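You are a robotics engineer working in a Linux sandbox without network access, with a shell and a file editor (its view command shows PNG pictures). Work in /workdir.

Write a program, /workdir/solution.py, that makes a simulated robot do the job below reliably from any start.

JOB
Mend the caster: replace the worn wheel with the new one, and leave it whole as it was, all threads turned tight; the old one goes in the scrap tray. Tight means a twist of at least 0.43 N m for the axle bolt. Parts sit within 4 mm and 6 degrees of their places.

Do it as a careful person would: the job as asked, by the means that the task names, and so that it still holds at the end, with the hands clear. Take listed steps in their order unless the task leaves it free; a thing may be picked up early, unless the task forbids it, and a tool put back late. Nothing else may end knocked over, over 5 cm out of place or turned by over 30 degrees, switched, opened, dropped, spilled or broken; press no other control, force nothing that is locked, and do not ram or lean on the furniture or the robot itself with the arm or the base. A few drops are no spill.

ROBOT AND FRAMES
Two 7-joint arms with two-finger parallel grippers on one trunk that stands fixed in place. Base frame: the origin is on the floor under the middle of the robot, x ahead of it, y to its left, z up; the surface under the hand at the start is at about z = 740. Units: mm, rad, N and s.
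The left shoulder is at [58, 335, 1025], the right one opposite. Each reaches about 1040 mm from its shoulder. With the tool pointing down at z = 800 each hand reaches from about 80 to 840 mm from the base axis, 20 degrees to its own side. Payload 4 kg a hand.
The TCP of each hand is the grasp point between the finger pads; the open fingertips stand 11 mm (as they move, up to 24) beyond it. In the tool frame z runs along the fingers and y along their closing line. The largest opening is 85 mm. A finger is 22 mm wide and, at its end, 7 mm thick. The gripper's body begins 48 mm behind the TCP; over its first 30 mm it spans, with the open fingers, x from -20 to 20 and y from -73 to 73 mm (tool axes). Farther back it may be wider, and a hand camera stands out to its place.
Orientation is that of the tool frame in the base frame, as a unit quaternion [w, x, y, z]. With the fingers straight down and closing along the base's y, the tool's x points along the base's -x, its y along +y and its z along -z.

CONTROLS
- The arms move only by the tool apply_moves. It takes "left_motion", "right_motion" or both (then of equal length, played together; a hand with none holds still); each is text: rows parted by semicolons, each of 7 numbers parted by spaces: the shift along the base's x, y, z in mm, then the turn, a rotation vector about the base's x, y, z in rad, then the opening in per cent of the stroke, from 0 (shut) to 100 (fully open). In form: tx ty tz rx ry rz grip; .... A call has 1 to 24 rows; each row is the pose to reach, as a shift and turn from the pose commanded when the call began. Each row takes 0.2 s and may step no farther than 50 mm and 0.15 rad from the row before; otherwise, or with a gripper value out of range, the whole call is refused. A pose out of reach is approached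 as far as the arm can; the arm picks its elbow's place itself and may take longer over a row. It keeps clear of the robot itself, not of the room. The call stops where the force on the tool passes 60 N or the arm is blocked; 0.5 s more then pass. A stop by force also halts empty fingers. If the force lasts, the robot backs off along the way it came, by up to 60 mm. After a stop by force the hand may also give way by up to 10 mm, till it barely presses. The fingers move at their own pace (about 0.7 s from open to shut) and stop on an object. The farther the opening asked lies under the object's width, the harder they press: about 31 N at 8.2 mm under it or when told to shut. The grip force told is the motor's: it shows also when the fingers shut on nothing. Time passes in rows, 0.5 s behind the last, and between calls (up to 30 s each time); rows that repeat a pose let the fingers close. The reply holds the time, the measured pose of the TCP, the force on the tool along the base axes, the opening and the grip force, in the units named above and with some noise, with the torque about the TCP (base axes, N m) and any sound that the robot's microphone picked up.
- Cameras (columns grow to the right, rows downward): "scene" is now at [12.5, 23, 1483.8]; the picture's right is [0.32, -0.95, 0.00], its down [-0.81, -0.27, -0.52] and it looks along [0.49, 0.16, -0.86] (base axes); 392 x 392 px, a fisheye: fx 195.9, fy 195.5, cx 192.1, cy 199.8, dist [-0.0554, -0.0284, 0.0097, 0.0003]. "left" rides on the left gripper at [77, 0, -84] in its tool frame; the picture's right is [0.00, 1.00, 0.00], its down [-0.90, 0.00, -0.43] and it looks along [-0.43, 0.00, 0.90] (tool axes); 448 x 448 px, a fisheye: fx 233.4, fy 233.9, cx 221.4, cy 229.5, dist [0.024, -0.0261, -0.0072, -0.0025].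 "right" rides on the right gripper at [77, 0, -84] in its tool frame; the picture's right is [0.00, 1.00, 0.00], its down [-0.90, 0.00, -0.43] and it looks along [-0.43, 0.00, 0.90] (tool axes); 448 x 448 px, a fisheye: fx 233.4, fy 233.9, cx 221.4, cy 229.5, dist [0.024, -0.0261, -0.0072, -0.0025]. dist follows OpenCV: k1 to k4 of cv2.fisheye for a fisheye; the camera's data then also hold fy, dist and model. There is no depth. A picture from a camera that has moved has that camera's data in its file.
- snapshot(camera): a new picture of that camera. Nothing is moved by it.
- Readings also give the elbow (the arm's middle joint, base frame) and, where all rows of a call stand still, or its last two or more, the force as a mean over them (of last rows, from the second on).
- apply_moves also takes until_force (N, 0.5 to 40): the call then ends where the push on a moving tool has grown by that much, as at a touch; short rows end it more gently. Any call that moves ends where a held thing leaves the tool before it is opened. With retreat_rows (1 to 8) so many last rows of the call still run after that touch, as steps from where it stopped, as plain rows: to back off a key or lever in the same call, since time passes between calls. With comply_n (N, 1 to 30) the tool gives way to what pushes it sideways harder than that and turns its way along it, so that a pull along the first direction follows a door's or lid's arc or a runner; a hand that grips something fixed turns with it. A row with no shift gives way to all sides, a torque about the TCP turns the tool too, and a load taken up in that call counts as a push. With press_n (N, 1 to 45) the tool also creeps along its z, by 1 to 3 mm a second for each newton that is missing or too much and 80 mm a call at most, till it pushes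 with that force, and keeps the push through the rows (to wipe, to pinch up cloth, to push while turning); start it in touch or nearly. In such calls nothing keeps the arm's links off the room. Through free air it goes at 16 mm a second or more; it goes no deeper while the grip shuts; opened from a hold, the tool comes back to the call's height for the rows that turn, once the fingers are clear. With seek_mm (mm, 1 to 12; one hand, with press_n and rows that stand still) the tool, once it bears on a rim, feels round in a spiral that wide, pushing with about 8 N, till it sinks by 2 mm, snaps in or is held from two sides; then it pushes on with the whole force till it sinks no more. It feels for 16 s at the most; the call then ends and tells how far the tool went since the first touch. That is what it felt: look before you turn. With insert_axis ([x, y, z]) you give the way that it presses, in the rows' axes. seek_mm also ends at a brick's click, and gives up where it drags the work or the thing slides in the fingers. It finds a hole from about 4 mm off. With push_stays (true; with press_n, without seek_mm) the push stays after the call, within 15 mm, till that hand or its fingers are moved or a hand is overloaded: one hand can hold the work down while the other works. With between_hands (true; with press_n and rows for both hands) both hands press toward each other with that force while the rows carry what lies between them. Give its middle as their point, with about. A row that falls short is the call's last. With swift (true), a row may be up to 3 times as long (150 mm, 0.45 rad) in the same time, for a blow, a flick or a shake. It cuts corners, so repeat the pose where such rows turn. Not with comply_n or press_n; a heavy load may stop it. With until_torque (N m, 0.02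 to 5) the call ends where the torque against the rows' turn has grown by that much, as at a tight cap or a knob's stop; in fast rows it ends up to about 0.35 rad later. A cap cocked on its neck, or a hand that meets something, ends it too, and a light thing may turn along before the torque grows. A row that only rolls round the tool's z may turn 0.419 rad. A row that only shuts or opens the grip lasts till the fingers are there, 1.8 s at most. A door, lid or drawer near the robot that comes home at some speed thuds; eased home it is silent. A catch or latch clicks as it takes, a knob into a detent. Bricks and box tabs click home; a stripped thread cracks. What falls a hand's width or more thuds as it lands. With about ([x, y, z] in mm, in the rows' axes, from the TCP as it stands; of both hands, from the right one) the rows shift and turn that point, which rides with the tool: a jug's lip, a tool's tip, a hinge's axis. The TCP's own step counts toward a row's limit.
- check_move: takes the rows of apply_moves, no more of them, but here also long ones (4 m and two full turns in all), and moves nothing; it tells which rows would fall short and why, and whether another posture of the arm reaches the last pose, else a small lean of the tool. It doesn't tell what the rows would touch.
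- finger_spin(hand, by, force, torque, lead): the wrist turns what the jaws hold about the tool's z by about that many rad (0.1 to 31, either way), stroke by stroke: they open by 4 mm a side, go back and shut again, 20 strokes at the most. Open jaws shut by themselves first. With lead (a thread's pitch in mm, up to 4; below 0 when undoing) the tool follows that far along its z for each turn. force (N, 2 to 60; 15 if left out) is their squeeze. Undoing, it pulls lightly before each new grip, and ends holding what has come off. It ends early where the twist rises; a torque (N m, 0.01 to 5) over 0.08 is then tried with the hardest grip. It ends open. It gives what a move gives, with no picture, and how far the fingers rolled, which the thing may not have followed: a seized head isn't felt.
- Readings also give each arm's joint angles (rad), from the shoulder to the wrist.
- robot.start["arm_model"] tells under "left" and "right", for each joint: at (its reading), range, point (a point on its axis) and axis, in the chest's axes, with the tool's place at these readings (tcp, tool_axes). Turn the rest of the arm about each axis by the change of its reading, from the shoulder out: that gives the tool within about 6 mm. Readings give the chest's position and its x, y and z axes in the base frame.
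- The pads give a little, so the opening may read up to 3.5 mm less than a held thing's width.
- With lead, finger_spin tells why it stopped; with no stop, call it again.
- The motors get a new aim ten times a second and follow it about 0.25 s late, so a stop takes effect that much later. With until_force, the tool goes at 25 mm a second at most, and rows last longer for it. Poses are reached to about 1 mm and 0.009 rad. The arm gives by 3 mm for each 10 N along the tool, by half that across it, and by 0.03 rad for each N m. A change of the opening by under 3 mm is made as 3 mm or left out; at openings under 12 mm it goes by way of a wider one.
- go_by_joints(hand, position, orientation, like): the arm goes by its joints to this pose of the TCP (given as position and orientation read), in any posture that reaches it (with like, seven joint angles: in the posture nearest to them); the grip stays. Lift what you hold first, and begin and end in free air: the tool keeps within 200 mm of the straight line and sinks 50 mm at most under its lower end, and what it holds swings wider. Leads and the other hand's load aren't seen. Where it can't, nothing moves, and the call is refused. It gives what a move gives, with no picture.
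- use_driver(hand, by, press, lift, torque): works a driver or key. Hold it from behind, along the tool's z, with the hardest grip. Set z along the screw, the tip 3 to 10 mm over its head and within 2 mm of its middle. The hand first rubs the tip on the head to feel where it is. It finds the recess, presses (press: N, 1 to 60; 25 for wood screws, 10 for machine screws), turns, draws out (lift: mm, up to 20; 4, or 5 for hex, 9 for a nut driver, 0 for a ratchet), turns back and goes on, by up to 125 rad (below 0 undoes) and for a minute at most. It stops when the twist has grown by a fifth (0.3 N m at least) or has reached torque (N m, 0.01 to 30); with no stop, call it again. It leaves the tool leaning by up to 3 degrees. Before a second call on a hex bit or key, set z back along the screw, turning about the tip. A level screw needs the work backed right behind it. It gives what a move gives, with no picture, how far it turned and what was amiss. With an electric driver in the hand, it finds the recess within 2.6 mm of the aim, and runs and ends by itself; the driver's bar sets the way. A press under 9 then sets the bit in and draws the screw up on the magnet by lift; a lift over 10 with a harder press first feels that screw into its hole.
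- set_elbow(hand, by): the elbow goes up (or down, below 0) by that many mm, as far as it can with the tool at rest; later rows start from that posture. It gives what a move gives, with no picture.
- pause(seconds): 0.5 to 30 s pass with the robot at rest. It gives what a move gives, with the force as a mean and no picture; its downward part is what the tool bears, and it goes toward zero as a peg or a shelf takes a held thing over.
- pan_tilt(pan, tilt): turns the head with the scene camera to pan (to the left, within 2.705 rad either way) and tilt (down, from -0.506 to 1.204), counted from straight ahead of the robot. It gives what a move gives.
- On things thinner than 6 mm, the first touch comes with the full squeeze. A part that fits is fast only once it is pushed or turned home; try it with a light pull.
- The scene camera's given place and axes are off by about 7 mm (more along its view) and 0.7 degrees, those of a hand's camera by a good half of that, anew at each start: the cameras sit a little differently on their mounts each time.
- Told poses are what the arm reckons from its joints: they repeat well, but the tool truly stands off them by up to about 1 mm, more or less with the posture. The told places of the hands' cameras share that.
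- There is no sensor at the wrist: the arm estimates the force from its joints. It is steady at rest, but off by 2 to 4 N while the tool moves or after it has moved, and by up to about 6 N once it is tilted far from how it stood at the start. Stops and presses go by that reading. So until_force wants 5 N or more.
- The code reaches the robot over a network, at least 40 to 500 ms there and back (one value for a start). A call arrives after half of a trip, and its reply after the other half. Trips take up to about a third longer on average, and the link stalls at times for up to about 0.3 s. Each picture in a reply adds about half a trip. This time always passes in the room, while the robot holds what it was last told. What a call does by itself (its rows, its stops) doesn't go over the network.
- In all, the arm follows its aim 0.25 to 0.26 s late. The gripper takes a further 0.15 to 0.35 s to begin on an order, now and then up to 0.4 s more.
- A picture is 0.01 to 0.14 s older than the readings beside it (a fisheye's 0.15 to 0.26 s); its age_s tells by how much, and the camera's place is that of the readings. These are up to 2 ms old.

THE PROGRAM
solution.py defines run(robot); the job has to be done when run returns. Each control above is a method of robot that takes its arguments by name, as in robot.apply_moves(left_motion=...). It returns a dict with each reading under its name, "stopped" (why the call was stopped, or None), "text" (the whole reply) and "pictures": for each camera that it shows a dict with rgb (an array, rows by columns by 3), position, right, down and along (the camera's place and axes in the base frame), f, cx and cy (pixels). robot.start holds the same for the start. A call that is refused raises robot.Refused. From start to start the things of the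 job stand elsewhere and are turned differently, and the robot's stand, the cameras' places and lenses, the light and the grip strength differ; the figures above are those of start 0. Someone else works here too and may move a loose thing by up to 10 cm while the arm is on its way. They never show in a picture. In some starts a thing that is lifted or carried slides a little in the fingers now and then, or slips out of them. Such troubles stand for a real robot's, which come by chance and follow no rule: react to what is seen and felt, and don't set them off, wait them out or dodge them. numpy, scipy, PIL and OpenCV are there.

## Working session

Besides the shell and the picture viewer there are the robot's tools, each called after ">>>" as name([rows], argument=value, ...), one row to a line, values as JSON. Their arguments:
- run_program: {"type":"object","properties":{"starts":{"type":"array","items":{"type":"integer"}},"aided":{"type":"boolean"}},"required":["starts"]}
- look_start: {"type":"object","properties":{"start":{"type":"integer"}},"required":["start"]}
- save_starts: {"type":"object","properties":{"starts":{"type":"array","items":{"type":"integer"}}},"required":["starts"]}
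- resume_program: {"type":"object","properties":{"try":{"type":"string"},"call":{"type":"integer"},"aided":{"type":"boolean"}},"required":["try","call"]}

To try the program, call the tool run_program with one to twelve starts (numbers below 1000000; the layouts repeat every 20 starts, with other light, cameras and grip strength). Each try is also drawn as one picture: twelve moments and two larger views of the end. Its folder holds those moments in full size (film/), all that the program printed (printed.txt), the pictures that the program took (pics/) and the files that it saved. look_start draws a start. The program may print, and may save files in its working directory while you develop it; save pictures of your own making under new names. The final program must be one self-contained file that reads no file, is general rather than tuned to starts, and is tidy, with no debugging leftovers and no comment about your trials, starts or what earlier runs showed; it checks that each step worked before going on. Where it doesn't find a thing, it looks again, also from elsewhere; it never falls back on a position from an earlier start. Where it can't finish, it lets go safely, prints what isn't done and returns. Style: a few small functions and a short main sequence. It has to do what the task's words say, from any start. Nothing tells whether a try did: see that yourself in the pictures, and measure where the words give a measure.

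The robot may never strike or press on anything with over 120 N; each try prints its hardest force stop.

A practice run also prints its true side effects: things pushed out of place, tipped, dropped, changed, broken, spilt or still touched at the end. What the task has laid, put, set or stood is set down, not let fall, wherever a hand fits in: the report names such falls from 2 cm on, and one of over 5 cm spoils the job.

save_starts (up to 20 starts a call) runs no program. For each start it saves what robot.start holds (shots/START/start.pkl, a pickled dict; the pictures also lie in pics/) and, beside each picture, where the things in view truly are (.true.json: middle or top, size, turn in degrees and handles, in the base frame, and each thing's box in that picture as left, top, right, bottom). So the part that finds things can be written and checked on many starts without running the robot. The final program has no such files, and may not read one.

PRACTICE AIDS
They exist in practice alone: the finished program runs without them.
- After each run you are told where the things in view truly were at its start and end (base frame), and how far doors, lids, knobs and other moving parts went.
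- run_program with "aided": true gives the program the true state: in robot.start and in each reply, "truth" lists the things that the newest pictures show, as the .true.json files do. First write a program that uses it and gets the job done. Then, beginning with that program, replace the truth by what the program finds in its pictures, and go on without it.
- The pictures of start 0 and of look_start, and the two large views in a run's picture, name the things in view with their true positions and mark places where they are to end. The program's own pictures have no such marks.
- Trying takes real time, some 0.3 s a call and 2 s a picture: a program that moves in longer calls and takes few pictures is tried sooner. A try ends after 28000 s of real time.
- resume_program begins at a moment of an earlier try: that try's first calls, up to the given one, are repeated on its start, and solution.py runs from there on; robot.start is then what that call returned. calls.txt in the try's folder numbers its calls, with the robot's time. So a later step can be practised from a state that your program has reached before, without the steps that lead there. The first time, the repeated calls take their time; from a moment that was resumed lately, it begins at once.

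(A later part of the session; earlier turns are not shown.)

```bash
cd /workdir && cat src/e_job.py
```

```text
# ---------------------------------------------------------------- the job

VANTAGES = [(480, -120, 0.0), (600, -380, 0.0), (560, 130, 0.6), (420, -330, -1.2), (420, 60, 1.6)]
HEIGHTS = {LEG.name: FORK_TOP, NEW_WHEEL.name: STAND_WHEEL + HALF_WHEEL, KEY.name: KEY_TOP, TRAY.name: TRAY_RIM}
KEY_GRIP, TIGHT = 17, 0.74

# How a thing that lies on the bench along x is gripped, and where its tip is.
Lying = namedtuple('Lying', 'shape width grip axes tip')
LYING_KEY = Lying(FALLEN_KEY, 18, (-9, 22, FINGERTIP), down(TURN / 4), (94, 0, 9))
LYING_BOLT = Lying(FALLEN_BOLT, 8, (19, 0, FINGERTIP), down(0), (62, 0, 4))


class Job:
    """The steps of the repair. Each of them may be begun again after a miss."""

    def __init__(self, robot):
        self.left, self.hand = Arm(robot, 'left'), Arm(robot, 'right')
        self.places, self.failed_carries, self.left_undone = {}, [], []
        self.overview = self.between_holes = self.key_azimuth = self.carry = self.front = None
        self.key_tip, self.misses = KEY_LENGTH - KEY_GRIP, 0

    def attempt(self, step, *arguments):
        for self.misses in range(5):
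            try:
                return step(*arguments)
            except Miss as miss:
                print(f'{step.__name__}: {miss}')
                with suppress(Miss):
                    self.hand.back_off()
                    self.left.back_off()
        raise GiveUp(step.__name__)

    # ------------------------------------------------------------ finding things

    def guesses(self, shape, height):
        """Where the thing was last seen, then where it shows from other sides."""
        if shape.name in self.places:
            yield at(self.places[shape.name], height)
        for x, y, azimuth in VANTAGES:
            seen = self.hand.look(np.array([x, y, TABLE]), 490, azimuth).find(shape, at(BENCH, height), 480)
            if seen.match > shape.least_match and seen.centre[0] > BENCH_EDGE:
                yield seen.centre

    def sight(self, shape, guess, distance=170, reach=110):
        """Measures a thing near the guess from straight above; None if it is not there."""
        for _ in range(3):
            seen = self.hand.look(guess, distance).find(shape, guess, reach)
            if seen.match < shape.least_match:
                break
            if apart(seen.centre, guess) < 12 and seen.share >= shape.least_share:
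                self.places[shape.name] = seen.centre
                return seen
            guess = seen.centre
        return None

    def locate(self, shape, height=None, distance=170, reach=110):
        for guess in self.guesses(shape, height or HEIGHTS[shape.name]):
            seen = self.sight(shape, guess, distance, reach)
            if seen:
                return seen
        raise Miss(f'the {shape.name} is not to be seen')

    def survey(self):
        self.left.park()
        self.hand.park()
        x, y, azimuth = VANTAGES[0]
        view = self.hand.look(np.array([x, y, TABLE]), 490, azimuth)
        self.hand.camera_gain = colour_gain(view)
        self.overview = View(view.picture, self.hand.camera_error, self.hand.camera_gain)
        for shape in (LEG, NEW_WHEEL, KEY, TRAY):
            seen = self.overview.find(shape, at(BENCH, HEIGHTS[shape.name]), 480)
            if seen.match > shape.least_match:
                self.places[shape.name] = seen.centre

    def calibrate(self):
        centre = self.locate(NEW_WHEEL).centre
        views = [self.hand.look(centre, distance, self.hand.outward(centre) + turn)
                 for distance, turn in ((170, -1.5), (260, -1.5), (260, 1.5), (170, 1.5))]
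        self.hand.camera_error = mounting_error([(view, view.find(NEW_WHEEL, centre, 30)) for view in views])

    def find_fork(self, distance=170):
        """The place of the axle on top of the fork; notes the side to which the fork is open."""
        caster = self.locate(LEG, distance=distance)
        self.front = heading(caster.yaw)
        return caster.centre

    def find_bolt_hole(self):
        key = self.places[BOLT_HOLE.name] = self.locate(KEY).centre
        self.between_holes = at(self.locate(BOLT_HOLE, BLOCK_TOP, 220, 80).centre - key, 0)
        expect(abs(np.linalg.norm(self.between_holes) - 61) < 8, 'the hole for the bolt is not beside the key')

    def find_key_hole(self, distance):
        """The two holes of the empty block look alike; they are told apart by how they lay at first."""
        block = self.locate(EMPTY_BLOCK, BLOCK_TOP, distance)
        onward = turned(UP * block.yaw) @ (-35, 50, 0)
        if onward @ self.between_holes < 0:
            self.places[EMPTY_BLOCK.name] = block.centre + onward
        return self.places[EMPTY_BLOCK.name]

    def room(self, shape):
        """Points of the bench, and how far each of them is from everything but the thing in the hand."""
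        points, hsv = self.overview.plan(BENCH, 120, 4)
        room = 4 * cv2.distanceTransform(np.uint8(cv2.blur(wood(hsv), (3, 3)) > 0.3), cv2.DIST_L2, 5)
        for name in {KEY.name, COVER.name} - {shape.name}:
            room = np.minimum(room, np.linalg.norm(points - at(self.places[name], TABLE), axis=2) - 70)
        return points.reshape(-1, 3), room.ravel()

    def obstacles(self, stand=(50, STAND_WHEEL + HALF_WHEEL)):
        """What a level hand has to keep clear of, as upright cylinders (x, y, radius, top): robot, room and work."""
        def beside(ahead, aside, radius, top):
            return (*(axle + ahead * self.front + aside * cross(UP, self.front))[:2], radius, top)

        x, y, _ = axle = self.places[LEG.name]
        things = [(NEW_WHEEL, stand), (KEY, (60, KEY_TOP)), (TRAY, (100, TRAY_RIM)), (COVER, (15, TABLE + 18))]
        return [(0, 0, 60, 2000), (60, 330, 60, 1000), (60, -330, 60, 1000),
                (0, 0, 3000, TABLE - 5), (x, y + 1750, 1000, 2000), (x, y - 1750, 1000, 2000), (x + 700, y, 450, 1010),
                beside(-110, 0, 55, FORK_TOP + 6), beside(-30, 45, 5, FORK_TOP), beside(-30, -45, 5, FORK_TOP),
                *((*self.places[shape.name][:2], *size) for shape, size in things if shape.name in self.places)]

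    def effort(self, poses):
        """How hard it is for the right hand to take the poses while a wheel is in the fork."""
        obstacles = np.array([*self.obstacles(), (*self.places[LEG.name][:2], 70, FORK_TOP)])
        return sum(strain(self.hand.side, pose, obstacles) for pose in poses)

    # ------------------------------------------------------------ things that lie on the bench

    def lay_down(self, shape):
        """Sets what it holds on a bare place between the caster and the key."""
        hand, (points, room) = self.hand, self.room(shape)
        wish = at((self.places[LEG.name] + self.places[KEY.name]) / 2, TABLE)
        worth = np.minimum(room, 100) - 0.15 * np.linalg.norm(points - wish, axis=1)
        self.places[shape.name] = spot = points[worth.argmax()]
        hand.travel(at(spot, TABLE + 50), hand.over(spot))
        expect(hand.touch(at(spot, TABLE + 15), hand.axes), f'the {shape.name} did not meet the bench')
        hand.release()

    def pick_fallen(self, lying):
        """Grips the thing off the bench and draws it out from under the wheels; tells where its tip is in the hand."""
        hand = self.hand
        seen = self.locate(lying.shape, TABLE + 7, 220)
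        centre, turn = at(seen.centre, TABLE), turned(UP * seen.yaw)
        grip, axes = centre + turn @ lying.grip, turn @ lying.axes
        hand.open(lying.width + 22)
        hand.travel(grip + UP * 24, axes)
        hand.settle(grip + UP * 24, axes)
        expect(hand.touch(grip - UP * 10, axes, step=2), 'the fingers did not meet the bench')
        hand.shift(UP * 1.2)
        hand.grasp(lying.width, lying.shape.name)
        tip = (centre + turn @ lying.tip - hand.position) @ axes
        away = min((at(grip - self.places[shape.name], 0) for shape in (LEG, NEW_WHEEL)), key=np.linalg.norm)
        hand.shift(UP * 15, step=5)
        hand.touch(hand.position + unit(away) * max(155 - np.linalg.norm(away), 0), axes)
        return tip

    def swing_over(self, place, tip, tilted):
        """Brings the tip of the held thing over the place, the hand tilted so, from the side with most room."""
        def effort(axes):
            return self.effort((place + UP * rise - axes @ (tip + UP * back), axes)
                               for rise, back in ((120, 0), (-30, 0), (-30, 45)))

        hand = self.hand
        hand.travel(BENCH + UP * 400, hand.over(BENCH))
        for axes in sorted((turned(UP * azimuth) @ tilted for azimuth in np.arange(0, TURN, 0.1)), key=effort)[:16]:
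            if hand.go_by_joints(place + UP * 120 - axes @ tip, axes):
                return axes
        raise Miss('the arm finds no way to the place')

    def stand_up(self, lying, hole):
        """Stands a fallen thing in the hole. After a miss it is first laid flat, since it may sit askew in the hand."""
        hand = self.hand
        if hand.holding:
            hand.shift(UP * max(TABLE + 270 - hand.position[2], 0))
            hand.swing(BENCH + UP * 400, hand.over(BENCH))
            self.lay_down(lying.shape)
        tip = self.pick_fallen(lying)
        axes = self.swing_over(hole, tip, frame(heading(0), -UP) @ lying.axes)
        hand.peck(hole - axes @ tip, axes, -UP, 25)
        hand.back_off()

    # ------------------------------------------------------------ the cover

    def pull_cover(self):
        """A short tug gets the cover off before the loose holder can follow it."""
        hand = self.hand
        self.places[COVER.name] = self.find_fork()
        cover = self.locate(COVER, COVER_TOP, reach=20).centre
        hand.pick(cover + UP * 8, hand.over(cover), 25, 'cover')
        hand.rows([(0, 0, 22, 0, 0, 0)])
        if hand.position[2] < COVER_TOP + 24:
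            hand.rows([(0, 0, -z, 0, 0, 0) for z in range(2, 23, 4)])
            hand.release()
            raise Miss('the cover sticks')

    def lay_cover_down(self):
        if self.hand.holding:
            self.lay_down(COVER)

    def turn_cover_over(self, quarters):
        """Rocks the held cover over on the bench, a quarter turn with each new grip, where the hand has most room."""
        def pose(place, tilt, height):
            axes = down(hand.outward(place[0]) + place[1]) @ turned([0, tilt, 0])
            return place[0] + UP * height - 12 * axes[:, 2], axes

        hand, (points, room), tilts = self.hand, self.room(COVER), np.linspace(-0.55, 0.95, 12)
        best = min(product(points[room > 60][::97], np.linspace(-1.5, 1.5, 5)), key=lambda place: (
            self.effort(pose(place, tilt, 18) for tilt in tilts[[0, -1]]) + apart(place[0], BENCH) / 1000))
        self.places[COVER.name] = best[0]
        hand.travel(*pose(best, 0, 40))
        for start in [4, 0][:quarters]:
            expect(hand.touch(*pose(best, tilts[start], 5), step=2), 'the cover did not meet the bench')
            hand.open(34)
            hand.move(*(pose(best, tilt, 18) for tilt in tilts[start:]))
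            hand.grasp(25, 'cover')
            hand.move(*(pose(best, tilt, 28) for tilt in tilts[::-1]))
        hand.touch(*pose(best, tilts[0], 5), step=2)
        hand.release()
        hand.move(pose(best, 0, 150))

    def take_cover(self):
        """Grips the cover on the bench. One that lies on its side or upside down is turned over and left there."""
        self.lay_cover_down()
        hand, centre = self.hand, self.locate(COVER._replace(least_share=0), TABLE + 18, 220).centre
        view = hand.look(centre, 170)
        flat, lying = (view.find(shape, centre, 10) for shape in (COVER, COVER_ON_SIDE))
        expect(max(flat.share, lying.share) > 0.6, 'it is not clear how the cover lies')
        if lying.share > flat.share:
            grip, quarters, azimuths = lying.centre + UP * 8, 1, (lying.yaw, lying.yaw + np.pi)
        else:
            grip, quarters = flat.centre + UP * 8, 2 * view.hollow(flat.centre)
            azimuths = hand.outward(grip) + np.linspace(-2.5, 2.5, 11)
        ways = sorted(azimuths, key=lambda a: self.effort([(grip, down(a))]) + abs(wrap(a - hand.outward(grip))) / 2)
        hand.pick(grip, down(ways[self.misses % len(ways)]), 25, 'cover')
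        if quarters:
            self.turn_cover_over(quarters)

    def put_cover_on(self):
        hand = self.hand
        for _ in range(3):
            if not hand.holding:
                self.attempt(self.take_cover)
        expect(hand.holding, 'the cover does not come to stand')
        axle = self.find_fork()
        hand.travel(at(axle, COVER_TOP + 32), hand.over(axle))
        hand.settle(at(axle, COVER_TOP + 32), hand.over(axle))
        hand.touch(at(axle, COVER_TOP + 6), hand.over(axle))
        if hand.position[2] > COVER_TOP + 12:
            hand.rows([np.zeros(6)] * 3, press_n=8, seek_mm=2)
        hand.release()
        self.places[COVER.name] = axle

    def press_cover(self):
        hand = self.hand
        axle = self.find_fork()
        cover = self.locate(COVER, COVER_TOP).centre
        hand.feel(cover)
        hand.rows([np.zeros(6)] * 6, press_n=42)
        if 'snap' not in str(hand.reply.get('heard')):
            hand.rows([(0, 0, -3, 0, 0, 0)] * 3)
        hand.rows([(0, 0, 40, 0, 0, 0)])
        gap = hand.feel(cover) - hand.feel(axle - 32 * self.front)
        hand.shift(UP * 50)
        expect(gap < 0.9, 'the cover does not sit down on the fork')

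    # ------------------------------------------------------------ the key

    def find_key(self):
        """The key in its block; one that has fallen is stood there again."""
        with suppress(Miss):
            return self.locate(KEY)
        self.attempt(self.stand_up, LYING_KEY, self.find_key_hole(220))
        hole = self.locate(BOLT_HOLE, BLOCK_TOP, 220, 40).centre - self.between_holes
        self.places[KEY.name] = self.places[EMPTY_BLOCK.name] = hole
        return self.locate(KEY)

    def take_key(self):
        """Grips the handle by its sides, in line with the shaft however that leans in its hole."""
        hand, key = self.hand, self.find_key()
        hole = self.places.get(EMPTY_BLOCK.name, key.centre)
        shaft = unit(at(hole, BLOCK_TOP - 21) - key.centre) if apart(hole, key.centre) < 9 else -UP
        if self.key_azimuth is None:
            self.key_azimuth = nearest_half_turn(key.yaw, hand.outward(key.centre))
        self.places[EMPTY_BLOCK.name], self.key_tip = key.centre, KEY_LENGTH - KEY_GRIP
        axes = frame(shaft, heading(nearest_half_turn(key.yaw, self.key_azimuth)))
        hand.pick(key.centre + KEY_GRIP * shaft, axes, 18, 'key')
        hand.draw_out(-48 * shaft)

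    def return_key(self):
        if self.hand.holding:
            self.places[KEY.name] = hole = self.find_key_hole(300)
            length = self.hand.gauge(hole + self.between_holes / 5, down(self.key_azimuth), self.key_tip)
            self.hand.peck(hole + UP * length, down(self.key_azimuth), -UP, 42)
        self.find_key()

    def aim_key(self):
        """Brings the key over the bolt; gives the tool's place when the key's tip rests on the bolt's head."""
        hand = self.hand
        if not hand.holding:
            self.take_key()
        axle = self.find_fork(240)
        self.key_tip = hand.gauge(axle - 18 * self.front, hand.axes, self.key_tip)
        head = at(axle, hand.position[2] + BOLT_HEAD)
        hand.move((at(hand.position, head[2] + 10), hand.axes), (head + UP * 10, hand.axes))
        return head

    def stroke(self, head, way, radius):
        """Turns the key in a spiral till it drops into the socket, then turns on; tells whether that did it."""
        hand, limit = self.hand, {'until_torque': 0.3} if way < 0 else {}
        hand.roll(wrap(hand.outward(head) - azimuth_of(hand.axes[:, 0])) - way * 2.2)
        hand.settle(head + UP * 8, hand.axes)
        weight, idle = hand.read('contact_force')[2], hand.read('ft_torque')[2]
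        hand.touch(head - UP * 7, hand.axes)
        idle, stopped = (idle + hand.read('ft_torque')[2]) / 2, False
        if hand.position[2] > head[2] - 2.5:
            radii = radius * np.minimum(np.arange(1, 25) / 19, np.arange(23, -1, -1) / 5)
            spiral = [(*r * heading(i * TURN / 7), 0, 0, way * 0.12 * (i + 1)) for i, r in enumerate(radii)]
            stopped = hand.rows(spiral, press_n=4 + max(weight, 0), **limit)
        if hand.position[2] > head[2] - 2.5:
            hand.touch(at(hand.position, head[2] - 7), hand.axes, 7, step=2)
        if hand.position[2] > head[2] - 2.5:
            return False
        stopped = stopped or hand.roll(way * 1.5, 0.15, **limit)
        return way > 0 or stopped and self.twist_home(idle)

    def twist_home(self, idle):
        """Turns on in small steps, reading the twist at rest; tells whether it has stayed high."""
        twists = [0.0]
        while len(twists) < 20 and np.mean(twists[-2:]) < TIGHT:
            self.hand.roll(-0.04)
            twists.append(self.hand.read('ft_torque')[2] - idle)
        self.hand.roll(0.1)
        return np.mean(twists[-2:]) >= TIGHT

    def draw_key(self, way):
        """Takes the twist off the key, which would hold it in the socket, and lifts it out."""
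        clear = self.hand.position + UP * 12
        for _ in range(4):
            self.hand.roll(-way * 0.05)
            if not self.hand.touch(clear, self.hand.axes, 7):
                return self.hand.shift(UP * 30)
        raise Miss('the key sticks in the socket')

    def turn_bolt(self, way):
        for radius in (2, 2, 3.25, 3.25, 4.5):
            done = self.stroke(self.aim_key(), way, radius)
            self.draw_key(way)
            if done:
                return True
        return False

    def loosen_bolt(self):
        """Whether the bolt has come loose shows when the fingers run it out."""
        self.turn_bolt(1)

    def tighten_bolt(self):
        """The key may sit askew in the hand, so it is put back and taken anew after a miss."""
        if not self.turn_bolt(-1):
            self.attempt(self.return_key)
            raise Miss('the key does not turn the bolt tight')

    # ------------------------------------------------------------ the bolt

    def feel_bolt(self):
        """The top of the bolt in the fork. A bolt that has fallen is first stood in there again."""
        for _ in range(2):
            axle = self.find_fork()
            height = self.hand.feel(axle)
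            if height > BOLT_HEAD / 2:
                return axle + UP * height
            self.attempt(self.stand_up, LYING_BOLT, axle)
        raise Miss('the bolt is not in the fork')

    def sight_bolt(self, hole):
        """The top of the bolt, if that stands in the block; the empty hole looks alike, but smaller."""
        seen = self.sight(BOLT, hole + UP * 28, 200, 15)
        return seen.centre if seen and seen.growth > -0.7 else None

    def sight_tip(self):
        """The tip of the held bolt in the tool frame, seen against the bare bench beside the cover; None if unclear."""
        hand, spot = self.hand, self.places[COVER.name]
        view = hand.look(at(spot, TABLE) + 145 * heading(hand.outward(spot)), 310)
        seen = view.find(BOLT_TIP, hand.position + 78 * hand.axes[:, 2], 20)
        return (seen.centre - hand.position) @ hand.axes if seen.match > BOLT_TIP.least_match else None

    def set_bolt(self, hole, aside, seen, depth):
        """Sets the bolt upright into a hole, however it has slid: its tip is on the line of sight, as far as gauged."""
        hand, axes = self.hand, self.hand.upright(hole + UP * 105)
        if seen is None:
            tip = UP * hand.gauge(hole + aside, axes, 78)
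        else:
            length = hand.gauge(hole + aside - axes @ at(seen, 0), axes, seen[2])
            tip = CAMERA + (seen - CAMERA) * (length - CAMERA[2]) / (seen[2] - CAMERA[2])
        straight = axes @ turned([0, -tip[0] / (BOLT_LENGTH - BOLT_HEAD / 2), 0])
        hand.peck(hole - straight @ tip, straight, axes[:, 2], depth, dabs=25)

    def unscrew_bolt(self):
        """A bolt that has dropped back onto the mouth of its thread only comes off again after a turn forward."""
        hand, axle = self.hand, self.find_fork()
        height = hand.feel(axle)
        if height < BOLT_HEAD / 2:
            return
        for by, lead, calls in [(6, PITCH, 1), (-31, -0.1, 4)][int(height < BOLT_HEAD + 4):]:
            hand.pick(axle + UP * 25, hand.over(axle), 13, 'bolt')
            hand.spin(by, lead, calls)
        if not hand.holding:
            self.attempt(self.loosen_bolt)
            self.attempt(self.return_key)
            raise Miss('the bolt did not come off its thread')

    def park_bolt(self):
        """A bolt that falls onto the bench instead lies there till it is needed."""
        hand = self.hand
        if not hand.holding:
            self.unscrew_bolt()
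        if hand.holding:
            tip, hole = self.sight_tip(), self.locate(BOLT_HOLE, BLOCK_TOP, 260).centre
            self.set_bolt(hole, -self.between_holes / 5, tip, 42)
            expect(self.sight_bolt(hole) is not None, 'the bolt does not stand in the block')

    def put_bolt_in(self):
        hand, hole = self.hand, self.places[BOLT_HOLE.name]
        if not hand.holding:
            top = self.sight_bolt(hole)
            if top is None:
                return self.feel_bolt()
            hand.pick(top + UP * 2, hand.over(top), 13, 'bolt')
            hand.draw_out(UP * 46)
        tip, axle = self.sight_tip(), self.find_fork(200)
        return self.set_bolt(axle, -12 * self.front, tip, 44)

    def run_bolt_down(self):
        hand, top = self.hand, self.feel_bolt()
        hand.pick(top + UP * 16, hand.over(top), 13, 'bolt')
        hand.spin(31, PITCH)
        expect(hand.feel(at(top, FORK_TOP)) < BOLT_HEAD + 2.5, 'the bolt does not take its thread')

    # ------------------------------------------------------------ the wheels

    def take_wheel(self, name, first, last, obstacles, crowding):
        """Plans for both arms; the left one leaves the right free to look, but must not be in its way."""
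        plans = [Carry(self.left, first, last, np.array(obstacles + crowding), self.failed_carries),
                 Carry(self.hand, first, last, np.array(obstacles), self.failed_carries)]
        plans[1].cost += 1
        self.carry = min(plans, key=lambda plan: plan.cost)
        self.failed_carries.append(self.carry)
        self.hand.park()
        self.carry.take(name)
        self.failed_carries.clear()

    def pull_worn_wheel(self):
        tray = at(self.locate(TRAY, distance=280).centre, TRAY_FLOOR + 56)
        wheel = self.locate(NEW_WHEEL).centre
        axle = at(self.find_fork(), FORK_WHEEL)
        pulled = axle + 85 * self.front
        first = [(axle + UP * 150, 0, 40), (axle, 0, 40), (axle, 0, 0), (pulled, 0, 0), (pulled + UP * 110, 0.1, 0)]
        last = [(tray + UP * 120, 0.7, -12), (tray, 0.7, -12), (tray + UP * 60, 0.7, 50)]
        self.take_wheel('worn wheel', first, last, self.obstacles(), [(*wheel[:2], 70, 2000)])
        if self.carry.arm.touch(*self.carry.first[3], 10):
            self.carry.arm.touch(*self.carry.first[2])
            self.carry.arm.open(46)
            raise Miss('the worn wheel sticks in the fork')
        self.places[GUARD.name] = at(pulled, FORK_WHEEL + HALF_WHEEL + 8)

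    def scrap_worn_wheel(self):
        carry, arm = self.carry, self.carry.arm
        above, (position, axes), away = carry.last
        if arm.holding:
            if arm is self.left:
                self.hand.park()
            arm.move(carry.first[-1], *carry.middle, above, (position + UP * 30, axes), step=35)
            expect(arm.touch(position - UP * 20, axes), 'the worn wheel did not meet the tray')
            arm.open(85)
            arm.move((arm.position - 60 * axes[:, 2], axes), away, step=20)
            arm.shift(UP * 70)
            arm.park()
        tray = at(self.places[TRAY.name], TRAY_FLOOR + HALF_WHEEL)
        wheel = self.hand.look(tray, 280).find(SCRAP, tray, 60)
        if wheel.match < SCRAP.least_match:
            self.left_undone.append(self.scrap_worn_wheel)
        if arm is self.hand:
            self.places[GUARD.name] = wheel.centre + UP * (HALF_WHEEL + 8)

    def move_guard(self):
        hand = self.hand
        if not hand.holding:
            guard = self.locate(GUARD, self.places[GUARD.name][2], 210, 60).centre
            azimuth = self.carry.start + np.pi if self.left.holding else hand.outward(guard)
            hand.pick(guard + UP * 13, down(azimuth), 56, 'guard')
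            hand.draw_out(UP * 24)
        hub = self.locate(NEW_WHEEL, distance=215).centre
        hand.travel(hub + UP * 59, hand.over(hub))
        hand.peck(hub + UP * 41, hand.over(hub), -UP, 20)
        self.places[GUARD.name] = hub
        guard, wheel = self.locate(GUARD, hub[2] + 8), self.locate(NEW_WHEEL)
        expect(apart(guard.centre, wheel.centre) < 3 and guard.growth < 2, 'the guard does not sit in the new wheel')

    def change_over(self):
        """The left hand holds the worn wheel while its guard is taken; the right one first has to lay it down."""
        steps = [self.move_guard, self.scrap_worn_wheel]
        for step in steps if self.carry.arm is self.left else steps[::-1]:
            self.attempt(step)

    def take_new_wheel(self):
        axle = at(self.find_fork(), FORK_WHEEL)
        wheel = at(self.locate(GUARD, STAND_WHEEL + HALF_WHEEL + 8).centre, STAND_WHEEL)
        before = axle + 100 * self.front
        first = [(wheel + UP * 160, 0.1, 40), (wheel, 0.1, 40), (wheel, 0.1, 0), (wheel + UP * 110, 0.1, 0)]
        last = [(before + UP * 95, 0.04, 0), (before, 0.04, 0), (axle, 0.04, 0),
                (axle, 0.04, 40), (axle + UP * 150, 0.04, 40)]
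        self.take_wheel('new wheel', first, last, self.obstacles(stand=(12, STAND_WHEEL - 8)), [])
        self.carry.arm.shift(UP * 20, step=6)
        self.carry.arm.move(self.carry.first[-1], *self.carry.middle, self.carry.last[0], step=35)

    def level_wheel(self):
        """Rests a wheel that droops in the fingers on top of the fork, and grips it anew."""
        carry, arm = self.carry, self.carry.arm
        position, axes = rim_pose((at(self.places[LEG.name], FORK_TOP + HALF_WHEEL), 0.1, 0), carry.end, carry.flip)
        arm.move(carry.last[1], carry.last[0], (position + UP * 50, axes), step=30)
        arm.touch(position, axes, 12)
        arm.open(34)
        arm.grasp(2 * HALF_WHEEL - 1, 'new wheel')
        arm.move((position + UP * 30, axes), carry.last[0], step=20)

    def fit_new_wheel(self):
        """The wheel with its guard barely passes between the legs, so the hand tries it at several heights."""
        if not self.carry.arm.holding:
            self.take_new_wheel()
        if self.carry.droops():
            self.level_wheel()
        arm, (home, axes) = self.carry.arm, self.carry.last[2]
        arm.move((home + 100 * self.front + UP * 3, axes), step=30)
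        arm.touch(home + 66 * self.front + UP * 3, axes, 8)
        for i in range(12):
            expect(not self.carry.droops(), 'the new wheel droops in the fingers')
            rise = UP * 0.7 * ((i + 1) // 2) * (1 if i % 2 else -1)
            arm.move((home + (apart(arm.position, home) + 2.5) * self.front + rise, axes))
            arm.touch(home - 4 * self.front + rise, axes, 6)
            if apart(arm.position, home) < 22:
                arm.shift(self.front)
                arm.open(46)
                arm.move(self.carry.last[3], step=12)
                arm.move(self.carry.last[4], step=30)
                return arm.park()
        raise Miss('the new wheel does not go into the fork')

    def centre_new_wheel(self):
        """Nudges the wheel, by its guard, till its bore lies under the hole in the fork."""
        hand = self.hand
        for tolerance in (1.0, 1.3, 1.6, 2.0):
            axle = self.find_fork()
            wheel = hand.look(axle, 170).find(NEW_WHEEL, at(axle, FORK_WHEEL + HALF_WHEEL), 25)
            expect(wheel.match > 0.4, 'the new wheel is not in the fork')
            if apart(wheel.centre, axle) < tolerance:
                return
            grip = axle + self.front * ((wheel.centre - axle) @ self.front) + UP * 7.5
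            axes = down(nearest_half_turn(azimuth_of(self.front), hand.outward(axle)))
            hand.pick(grip, axes, 56, 'guard')
            hand.touch(at(axle, grip[2]), axes, 8)
            hand.release()
        raise Miss('the new wheel is not centred in the fork')

    def clear_away(self):
        self.hand.park()


def run(robot):
    job = Job(robot)
    steps = [job.survey, job.calibrate, job.find_bolt_hole,
             job.pull_cover, job.lay_cover_down, job.loosen_bolt, job.return_key, job.park_bolt,
             job.pull_worn_wheel, job.change_over, job.fit_new_wheel, job.centre_new_wheel,
             job.put_bolt_in, job.run_bolt_down, job.tighten_bolt, job.return_key,
             job.put_cover_on, job.press_cover, job.clear_away]
    while steps:
        step = steps.pop(0)
        try:
            job.attempt(step)
        except (GiveUp, robot.Refused):
            job.left_undone.append(step)
            job.hand.let_go()
            job.left.let_go()
            if step != job.return_key:
                break
    if job.left_undone:
        print('Not done:', ', '.join(step.__name__.replace('_', ' ') for step in job.left_undone + steps))
```

>>> run_program(starts=[4010,4011,4012,4013,4014,4015,4016,4017,4018,4019])

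```text
start 4010: the program ran to its end; ended at 938 s after 371 calls; force stops 0; side effects: none; picture: runs/098_start4010/film.png
truly, at the start (base frame, mm): caster holder middle [550.0, 102.0, 799.0], turned -104.0 degrees; new wheel middle [592.0, -97.0, 809.0], turned -125.0 degrees; thread guard middle [497.0, 116.0, 834.0], turned -104.0 degrees; bolt cover middle [497.0, 116.0, 863.0], turned -104.0 degrees; worn wheel middle [497.0, 116.0, 826.0], turned -104.0 degrees; scrap tray top [510.0, 330.0, 744.0], turned -90.0 degrees; scrap tray middle [510.0, 330.0, 760.0], turned -90.0 degrees; hex key middle [451.0, -279.0, 804.0], turned -92.0 degrees; wheel stand middle [592.0, -97.0, 770.0], turned -125.0 degrees; tool block middle [472.0, -270.0, 765.0], turned -92.0 degrees; leaflet middle [810.0, 225.0, 873.0], turned -84.0 degrees
truly, at the end (base frame, mm): caster holder middle [550.0, 102.0, 799.0], turned -104.0 degrees; new wheel middle [498.0, 117.0, 826.0], turned -100.0 degrees; thread guard middle [497.0, 116.0, 834.0], turned -92.0 degrees; bolt cover middle [497.0, 116.0, 863.0], turned -104.0 degrees; worn wheel middle [505.0, 316.0, 758.0], turned -74.0 degrees; scrap tray top [510.0, 330.0, 744.0], turned -90.0 degrees; hex key middle [450.0, -277.0, 804.0], turned -91.0 degrees

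start 4011: the program ran to its end; ended at 919 s after 354 calls; force stops 0; side effects: none; picture: runs/098_start4011/film.png
truly, at the start (base frame, mm): caster holder middle [615.0, 74.0, 799.0], turned -113.0 degrees; new wheel middle [518.0, -154.0, 809.0], turned -89.0 degrees; thread guard middle [565.0, 96.0, 834.0], turned -113.0 degrees; bolt cover middle [565.0, 96.0, 863.0], turned -113.0 degrees; worn wheel middle [565.0, 96.0, 826.0], turned -113.0 degrees; scrap tray top [560.0, 330.0, 744.0], turned -90.0 degrees; hex key middle [671.0, -189.0, 804.0], turned -126.0 degrees; wheel stand middle [518.0, -154.0, 770.0], turned -89.0 degrees; scrap tray middle [560.0, 330.0, 760.0], turned -90.0 degrees; tool block middle [693.0, -192.0, 765.0], turned -126.0 degrees; leaflet middle [860.0, 155.0, 873.0], turned -89.0 degrees
truly, at the end (base frame, mm): caster holder middle [614.0, 74.0, 799.0], turned -112.0 degrees; new wheel middle [564.0, 94.0, 826.0], turned -58.0 degrees; thread guard middle [563.0, 94.0, 834.0], turned -86.0 degrees; bolt cover middle [563.0, 94.0, 863.0], turned -84.0 degrees; worn wheel middle [559.0, 322.0, 758.0], turned -68.0 degrees; scrap tray top [560.0, 330.0, 744.0], turned -90.0 degrees

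start 4012: the program ran to its end; ended at 1003 s after 379 calls; force stops 0; side effects: none; picture: runs/098_start4012/film.png
truly, at the start (base frame, mm): caster holder middle [476.0, -74.0, 799.0], turned -108.0 degrees; new wheel middle [412.0, -300.0, 809.0], turned -93.0 degrees; thread guard middle [424.0, -57.0, 834.0], turned -108.0 degrees; bolt cover middle [424.0, -57.0, 863.0], turned -108.0 degrees; worn wheel middle [424.0, -57.0, 826.0], turned -108.0 degrees; scrap tray top [460.0, 180.0, 744.0], turned -90.0 degrees; hex key middle [512.0, -461.0, 804.0], turned -77.0 degrees; wheel stand middle [412.0, -300.0, 770.0], turned -93.0 degrees; tool block middle [529.0, -447.0, 765.0], turned -77.0 degrees; scrap tray middle [460.0, 180.0, 760.0], turned -90.0 degrees; leaflet middle [746.0, -30.0, 873.0], turned -82.0 degrees
truly, at the end (base frame, mm): caster holder middle [476.0, -74.0, 799.0], turned -108.0 degrees; new wheel middle [422.0, -57.0, 826.0], turned -54.0 degrees; thread guard middle [423.0, -57.0, 834.0], turned -93.0 degrees; bolt cover middle [424.0, -57.0, 863.0], turned -113.0 degrees; worn wheel middle [452.0, 168.0, 758.0], turned -69.0 degrees; scrap tray top [460.0, 180.0, 744.0], turned -90.0 degrees; hex key middle [511.0, -460.0, 804.0], turned -77.0 degrees; tool block middle [529.0, -447.0, 765.0], turned -77.0 degrees
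fit_new_wheel: the arm finds no way to a pose

start 4013: the program ran to its end; ended at 857 s after 341 calls; force stops 0; side effects: none; picture: runs/098_start4013/film.png
truly, at the start (base frame, mm): caster holder middle [546.0, -169.0, 799.0], turned -105.0 degrees; new wheel middle [485.0, -338.0, 809.0], turned -88.0 degrees; thread guard middle [493.0, -155.0, 834.0], turned -105.0 degrees; bolt cover middle [493.0, -155.0, 863.0], turned -105.0 degrees; worn wheel middle [493.0, -155.0, 826.0], turned -105.0 degrees; scrap tray top [510.0, 130.0, 744.0], turned -90.0 degrees; scrap tray middle [510.0, 130.0, 760.0], turned -90.0 degrees; hex key middle [558.0, -496.0, 804.0], turned -103.0 degrees; wheel stand middle [485.0, -338.0, 770.0], turned -88.0 degrees; tool block middle [580.0, -491.0, 765.0], turned -103.0 degrees
truly, at the end (base frame, mm): caster holder middle [546.0, -169.0, 799.0], turned -105.0 degrees; new wheel middle [494.0, -154.0, 826.0], turned -52.0 degrees; thread guard middle [493.0, -155.0, 834.0], turned -75.0 degrees; bolt cover middle [493.0, -155.0, 863.0], turned -103.0 degrees; worn wheel middle [498.0, 118.0, 758.0], turned -65.0 degrees; scrap tray top [510.0, 130.0, 744.0], turned -90.0 degrees; hex key middle [560.0, -496.0, 804.0], turned -103.0 degrees

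start 4014: the program ran to its end; ended at 843 s after 316 calls; force stops 0; side effects: none; picture: runs/098_start4014/film.png
truly, at the start (base frame, mm): caster holder middle [519.0, -42.0, 799.0], turned -64.0 degrees; new wheel middle [540.0, -292.0, 809.0], turned -80.0 degrees; thread guard middle [469.0, -65.0, 834.0], turned -64.0 degrees; bolt cover middle [469.0, -65.0, 863.0], turned -64.0 degrees; worn wheel middle [469.0, -65.0, 826.0], turned -64.0 degrees; scrap tray top [460.0, 230.0, 744.0], turned -90.0 degrees; wheel stand middle [540.0, -292.0, 770.0], turned -80.0 degrees; scrap tray middle [460.0, 230.0, 760.0], turned -90.0 degrees; hex key middle [606.0, -461.0, 804.0], turned -67.0 degrees; tool block middle [620.0, -444.0, 765.0], turned -67.0 degrees; leaflet middle [777.0, 24.0, 873.0], turned -97.0 degrees
truly, at the end (base frame, mm): caster holder middle [519.0, -42.0, 799.0], turned -64.0 degrees; new wheel middle [470.0, -66.0, 826.0], turned -29.0 degrees; thread guard middle [469.0, -66.0, 834.0], turned -21.0 degrees; bolt cover middle [469.0, -66.0, 863.0], turned -66.0 degrees; worn wheel middle [456.0, 217.0, 758.0], turned -9.0 degrees; scrap tray top [460.0, 230.0, 744.0], turned -90.0 degrees; hex key middle [607.0, -461.0, 804.0], turned -68.0 degrees

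start 4015: the program ran to its end; ended at 912 s after 408 calls; force stops 0; side effects: none; picture: runs/098_start4015/film.png
truly, at the start (base frame, mm): caster holder middle [538.0, -89.0, 799.0], turned -106.0 degrees; new wheel middle [318.0, -163.0, 809.0], turned -99.0 degrees; thread guard middle [485.0, -74.0, 834.0], turned -106.0 degrees; bolt cover middle [485.0, -74.0, 863.0], turned -106.0 degrees; worn wheel middle [485.0, -74.0, 826.0], turned -106.0 degrees; scrap tray top [460.0, 180.0, 744.0], turned -90.0 degrees; hex key middle [564.0, -447.0, 804.0], turned -104.0 degrees; tool block middle [586.0, -443.0, 765.0], turned -104.0 degrees; scrap tray middle [460.0, 180.0, 760.0], turned -90.0 degrees; wheel stand middle [318.0, -163.0, 770.0], turned -99.0 degrees
truly, at the end (base frame, mm): caster holder middle [538.0, -89.0, 799.0], turned -106.0 degrees; new wheel middle [484.0, -74.0, 826.0], turned -69.0 degrees; thread guard middle [485.0, -74.0, 834.0], turned -73.0 degrees; bolt cover middle [485.0, -74.0, 863.0], turned -118.0 degrees; worn wheel middle [454.0, 176.0, 758.0], turned -79.0 degrees; scrap tray top [460.0, 180.0, 744.0], turned -90.0 degrees; hex key middle [565.0, -446.0, 804.0], turned -104.0 degrees

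start 4016: the program ran to its end; ended at 831 s after 359 calls; force stops 0; side effects: none; picture: runs/098_start4016/film.png
truly, at the start (base frame, mm): caster holder middle [492.0, -25.0, 799.0], turned -86.0 degrees; new wheel middle [502.0, -274.0, 809.0], turned -86.0 degrees; thread guard middle [437.0, -29.0, 834.0], turned -86.0 degrees; bolt cover middle [437.0, -29.0, 863.0], turned -86.0 degrees; worn wheel middle [437.0, -29.0, 826.0], turned -86.0 degrees; scrap tray top [410.0, 230.0, 744.0], turned -90.0 degrees; hex key middle [552.0, -441.0, 804.0], turned -71.0 degrees; wheel stand middle [502.0, -274.0, 770.0], turned -86.0 degrees; tool block middle [568.0, -425.0, 765.0], turned -71.0 degrees; scrap tray middle [410.0, 230.0, 760.0], turned -90.0 degrees; leaflet middle [754.0, -103.0, 873.0], turned -87.0 degrees
truly, at the end (base frame, mm): caster holder middle [492.0, -25.0, 799.0], turned -86.0 degrees; new wheel middle [438.0, -29.0, 826.0], turned -50.0 degrees; thread guard middle [437.0, -29.0, 834.0], turned -64.0 degrees; bolt cover middle [437.0, -29.0, 863.0], turned -41.0 degrees; worn wheel middle [404.0, 219.0, 758.0], turned -42.0 degrees; scrap tray top [410.0, 230.0, 744.0], turned -90.0 degrees; hex key middle [552.0, -442.0, 804.0], turned -71.0 degrees
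take_cover: the fingers did not get hold of the cover

start 4017: the program ran to its end; ended at 516 s after 222 calls; force stops 0; side effects: none; picture: runs/098_start4017/film.png
truly, at the start (base frame, mm): caster holder middle [478.0, -25.0, 799.0], turned -138.0 degrees; new wheel middle [399.0, -252.0, 809.0], turned -84.0 degrees; thread guard middle [441.0, 16.0, 834.0], turned -138.0 degrees; bolt cover middle [441.0, 16.0, 863.0], turned -138.0 degrees; worn wheel middle [441.0, 16.0, 826.0], turned -138.0 degrees; scrap tray top [460.0, 230.0, 744.0], turned -90.0 degrees; scrap tray middle [460.0, 230.0, 760.0], turned -90.0 degrees; hex key middle [563.0, -348.0, 804.0], turned -115.0 degrees; wheel stand middle [399.0, -252.0, 770.0], turned -84.0 degrees; leaflet middle [783.0, 46.0, 873.0], turned -97.0 degrees; tool block middle [586.0, -348.0, 765.0], turned -115.0 degrees
truly, at the end (base frame, mm): caster holder middle [477.0, -25.0, 799.0], turned -138.0 degrees; new wheel middle [400.0, -252.0, 809.0], turned -85.0 degrees; thread guard middle [521.0, -224.0, 754.0], turned -8.0 degrees; bolt cover middle [584.0, -184.0, 749.0], turned -165.0 degrees; worn wheel middle [356.0, 64.0, 754.0], turned -139.0 degrees; scrap tray top [460.0, 230.0, 744.0], turned -90.0 degrees
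move_guard: it slipped out of the fingers
move_guard: the thread guard is not to be seen
move_guard: the thread guard is not to be seen
move_guard: the thread guard is not to be seen
move_guard: the thread guard is not to be seen
Not done: change over, fit new wheel, centre new wheel, put bolt in, run bolt down, tighten bolt, return key, put cover on, press cover, clear away

start 4018: the program ran to its end; ended at 941 s after 377 calls; force stops 0; side effects: none; picture: runs/098_start4018/film.png
truly, at the start (base frame, mm): caster holder middle [657.0, -58.0, 799.0], turned -75.0 degrees; new wheel middle [712.0, -235.0, 809.0], turned -104.0 degrees; thread guard middle [604.0, -73.0, 834.0], turned -75.0 degrees; bolt cover middle [604.0, -73.0, 863.0], turned -75.0 degrees; worn wheel middle [604.0, -73.0, 826.0], turned -75.0 degrees; scrap tray top [610.0, 180.0, 744.0], turned -90.0 degrees; scrap tray middle [610.0, 180.0, 760.0], turned -90.0 degrees; wheel stand middle [712.0, -235.0, 770.0], turned -104.0 degrees; hex key middle [716.0, -411.0, 804.0], turned -92.0 degrees
truly, at the end (base frame, mm): caster holder middle [656.0, -59.0, 799.0], turned -74.0 degrees; new wheel middle [604.0, -74.0, 826.0], turned -74.0 degrees; thread guard middle [603.0, -73.0, 834.0], turned -37.0 degrees; bolt cover middle [603.0, -73.0, 863.0], turned -76.0 degrees; worn wheel middle [601.0, 171.0, 758.0], turned -40.0 degrees; scrap tray top [610.0, 180.0, 744.0], turned -90.0 degrees

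start 4019: the program ran to its end; ended at 1216 s after 445 calls; force stops 0; side effects: caster cover is still touched; picture: runs/098_start4019/film.png
truly, at the start (base frame, mm): caster holder middle [401.0, 36.0, 799.0], turned -78.0 degrees; new wheel middle [383.0, -182.0, 809.0], turned -128.0 degrees; thread guard middle [347.0, 25.0, 834.0], turned -78.0 degrees; bolt cover middle [347.0, 25.0, 863.0], turned -78.0 degrees; worn wheel middle [347.0, 25.0, 826.0], turned -78.0 degrees; scrap tray top [410.0, 280.0, 744.0], turned -90.0 degrees; scrap tray middle [410.0, 280.0, 760.0], turned -90.0 degrees; wheel stand middle [383.0, -182.0, 770.0], turned -128.0 degrees; hex key middle [554.0, -394.0, 804.0], turned -96.0 degrees; leaflet middle [661.0, -54.0, 873.0], turned -95.0 degrees; tool block middle [575.0, -386.0, 765.0], turned -96.0 degrees
truly, at the end (base frame, mm): caster holder middle [401.0, 36.0, 799.0], turned -78.0 degrees; new wheel middle [348.0, 26.0, 826.0], turned -93.0 degrees; thread guard middle [348.0, 25.0, 834.0], turned -49.0 degrees; axle bolt middle [347.0, 25.0, 827.0], turned 179.0 degrees; bolt cover middle [168.0, -277.0, 745.0], turned 32.0 degrees; worn wheel middle [406.0, 268.0, 758.0], turned -39.0 degrees; scrap tray top [410.0, 280.0, 744.0], turned -90.0 degrees; wheel stand middle [383.0, -182.0, 770.0], turned -128.0 degrees
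put_cover_on: it slipped out of the fingers
take_cover: the bolt cover is not to be seen
take_cover: the bolt cover is not to be seen
take_cover: the bolt cover is not to be seen
take_cover: a pose is out of reach
take_cover: the bolt cover is not to be seen
Not done: put cover on, press cover, clear away
```

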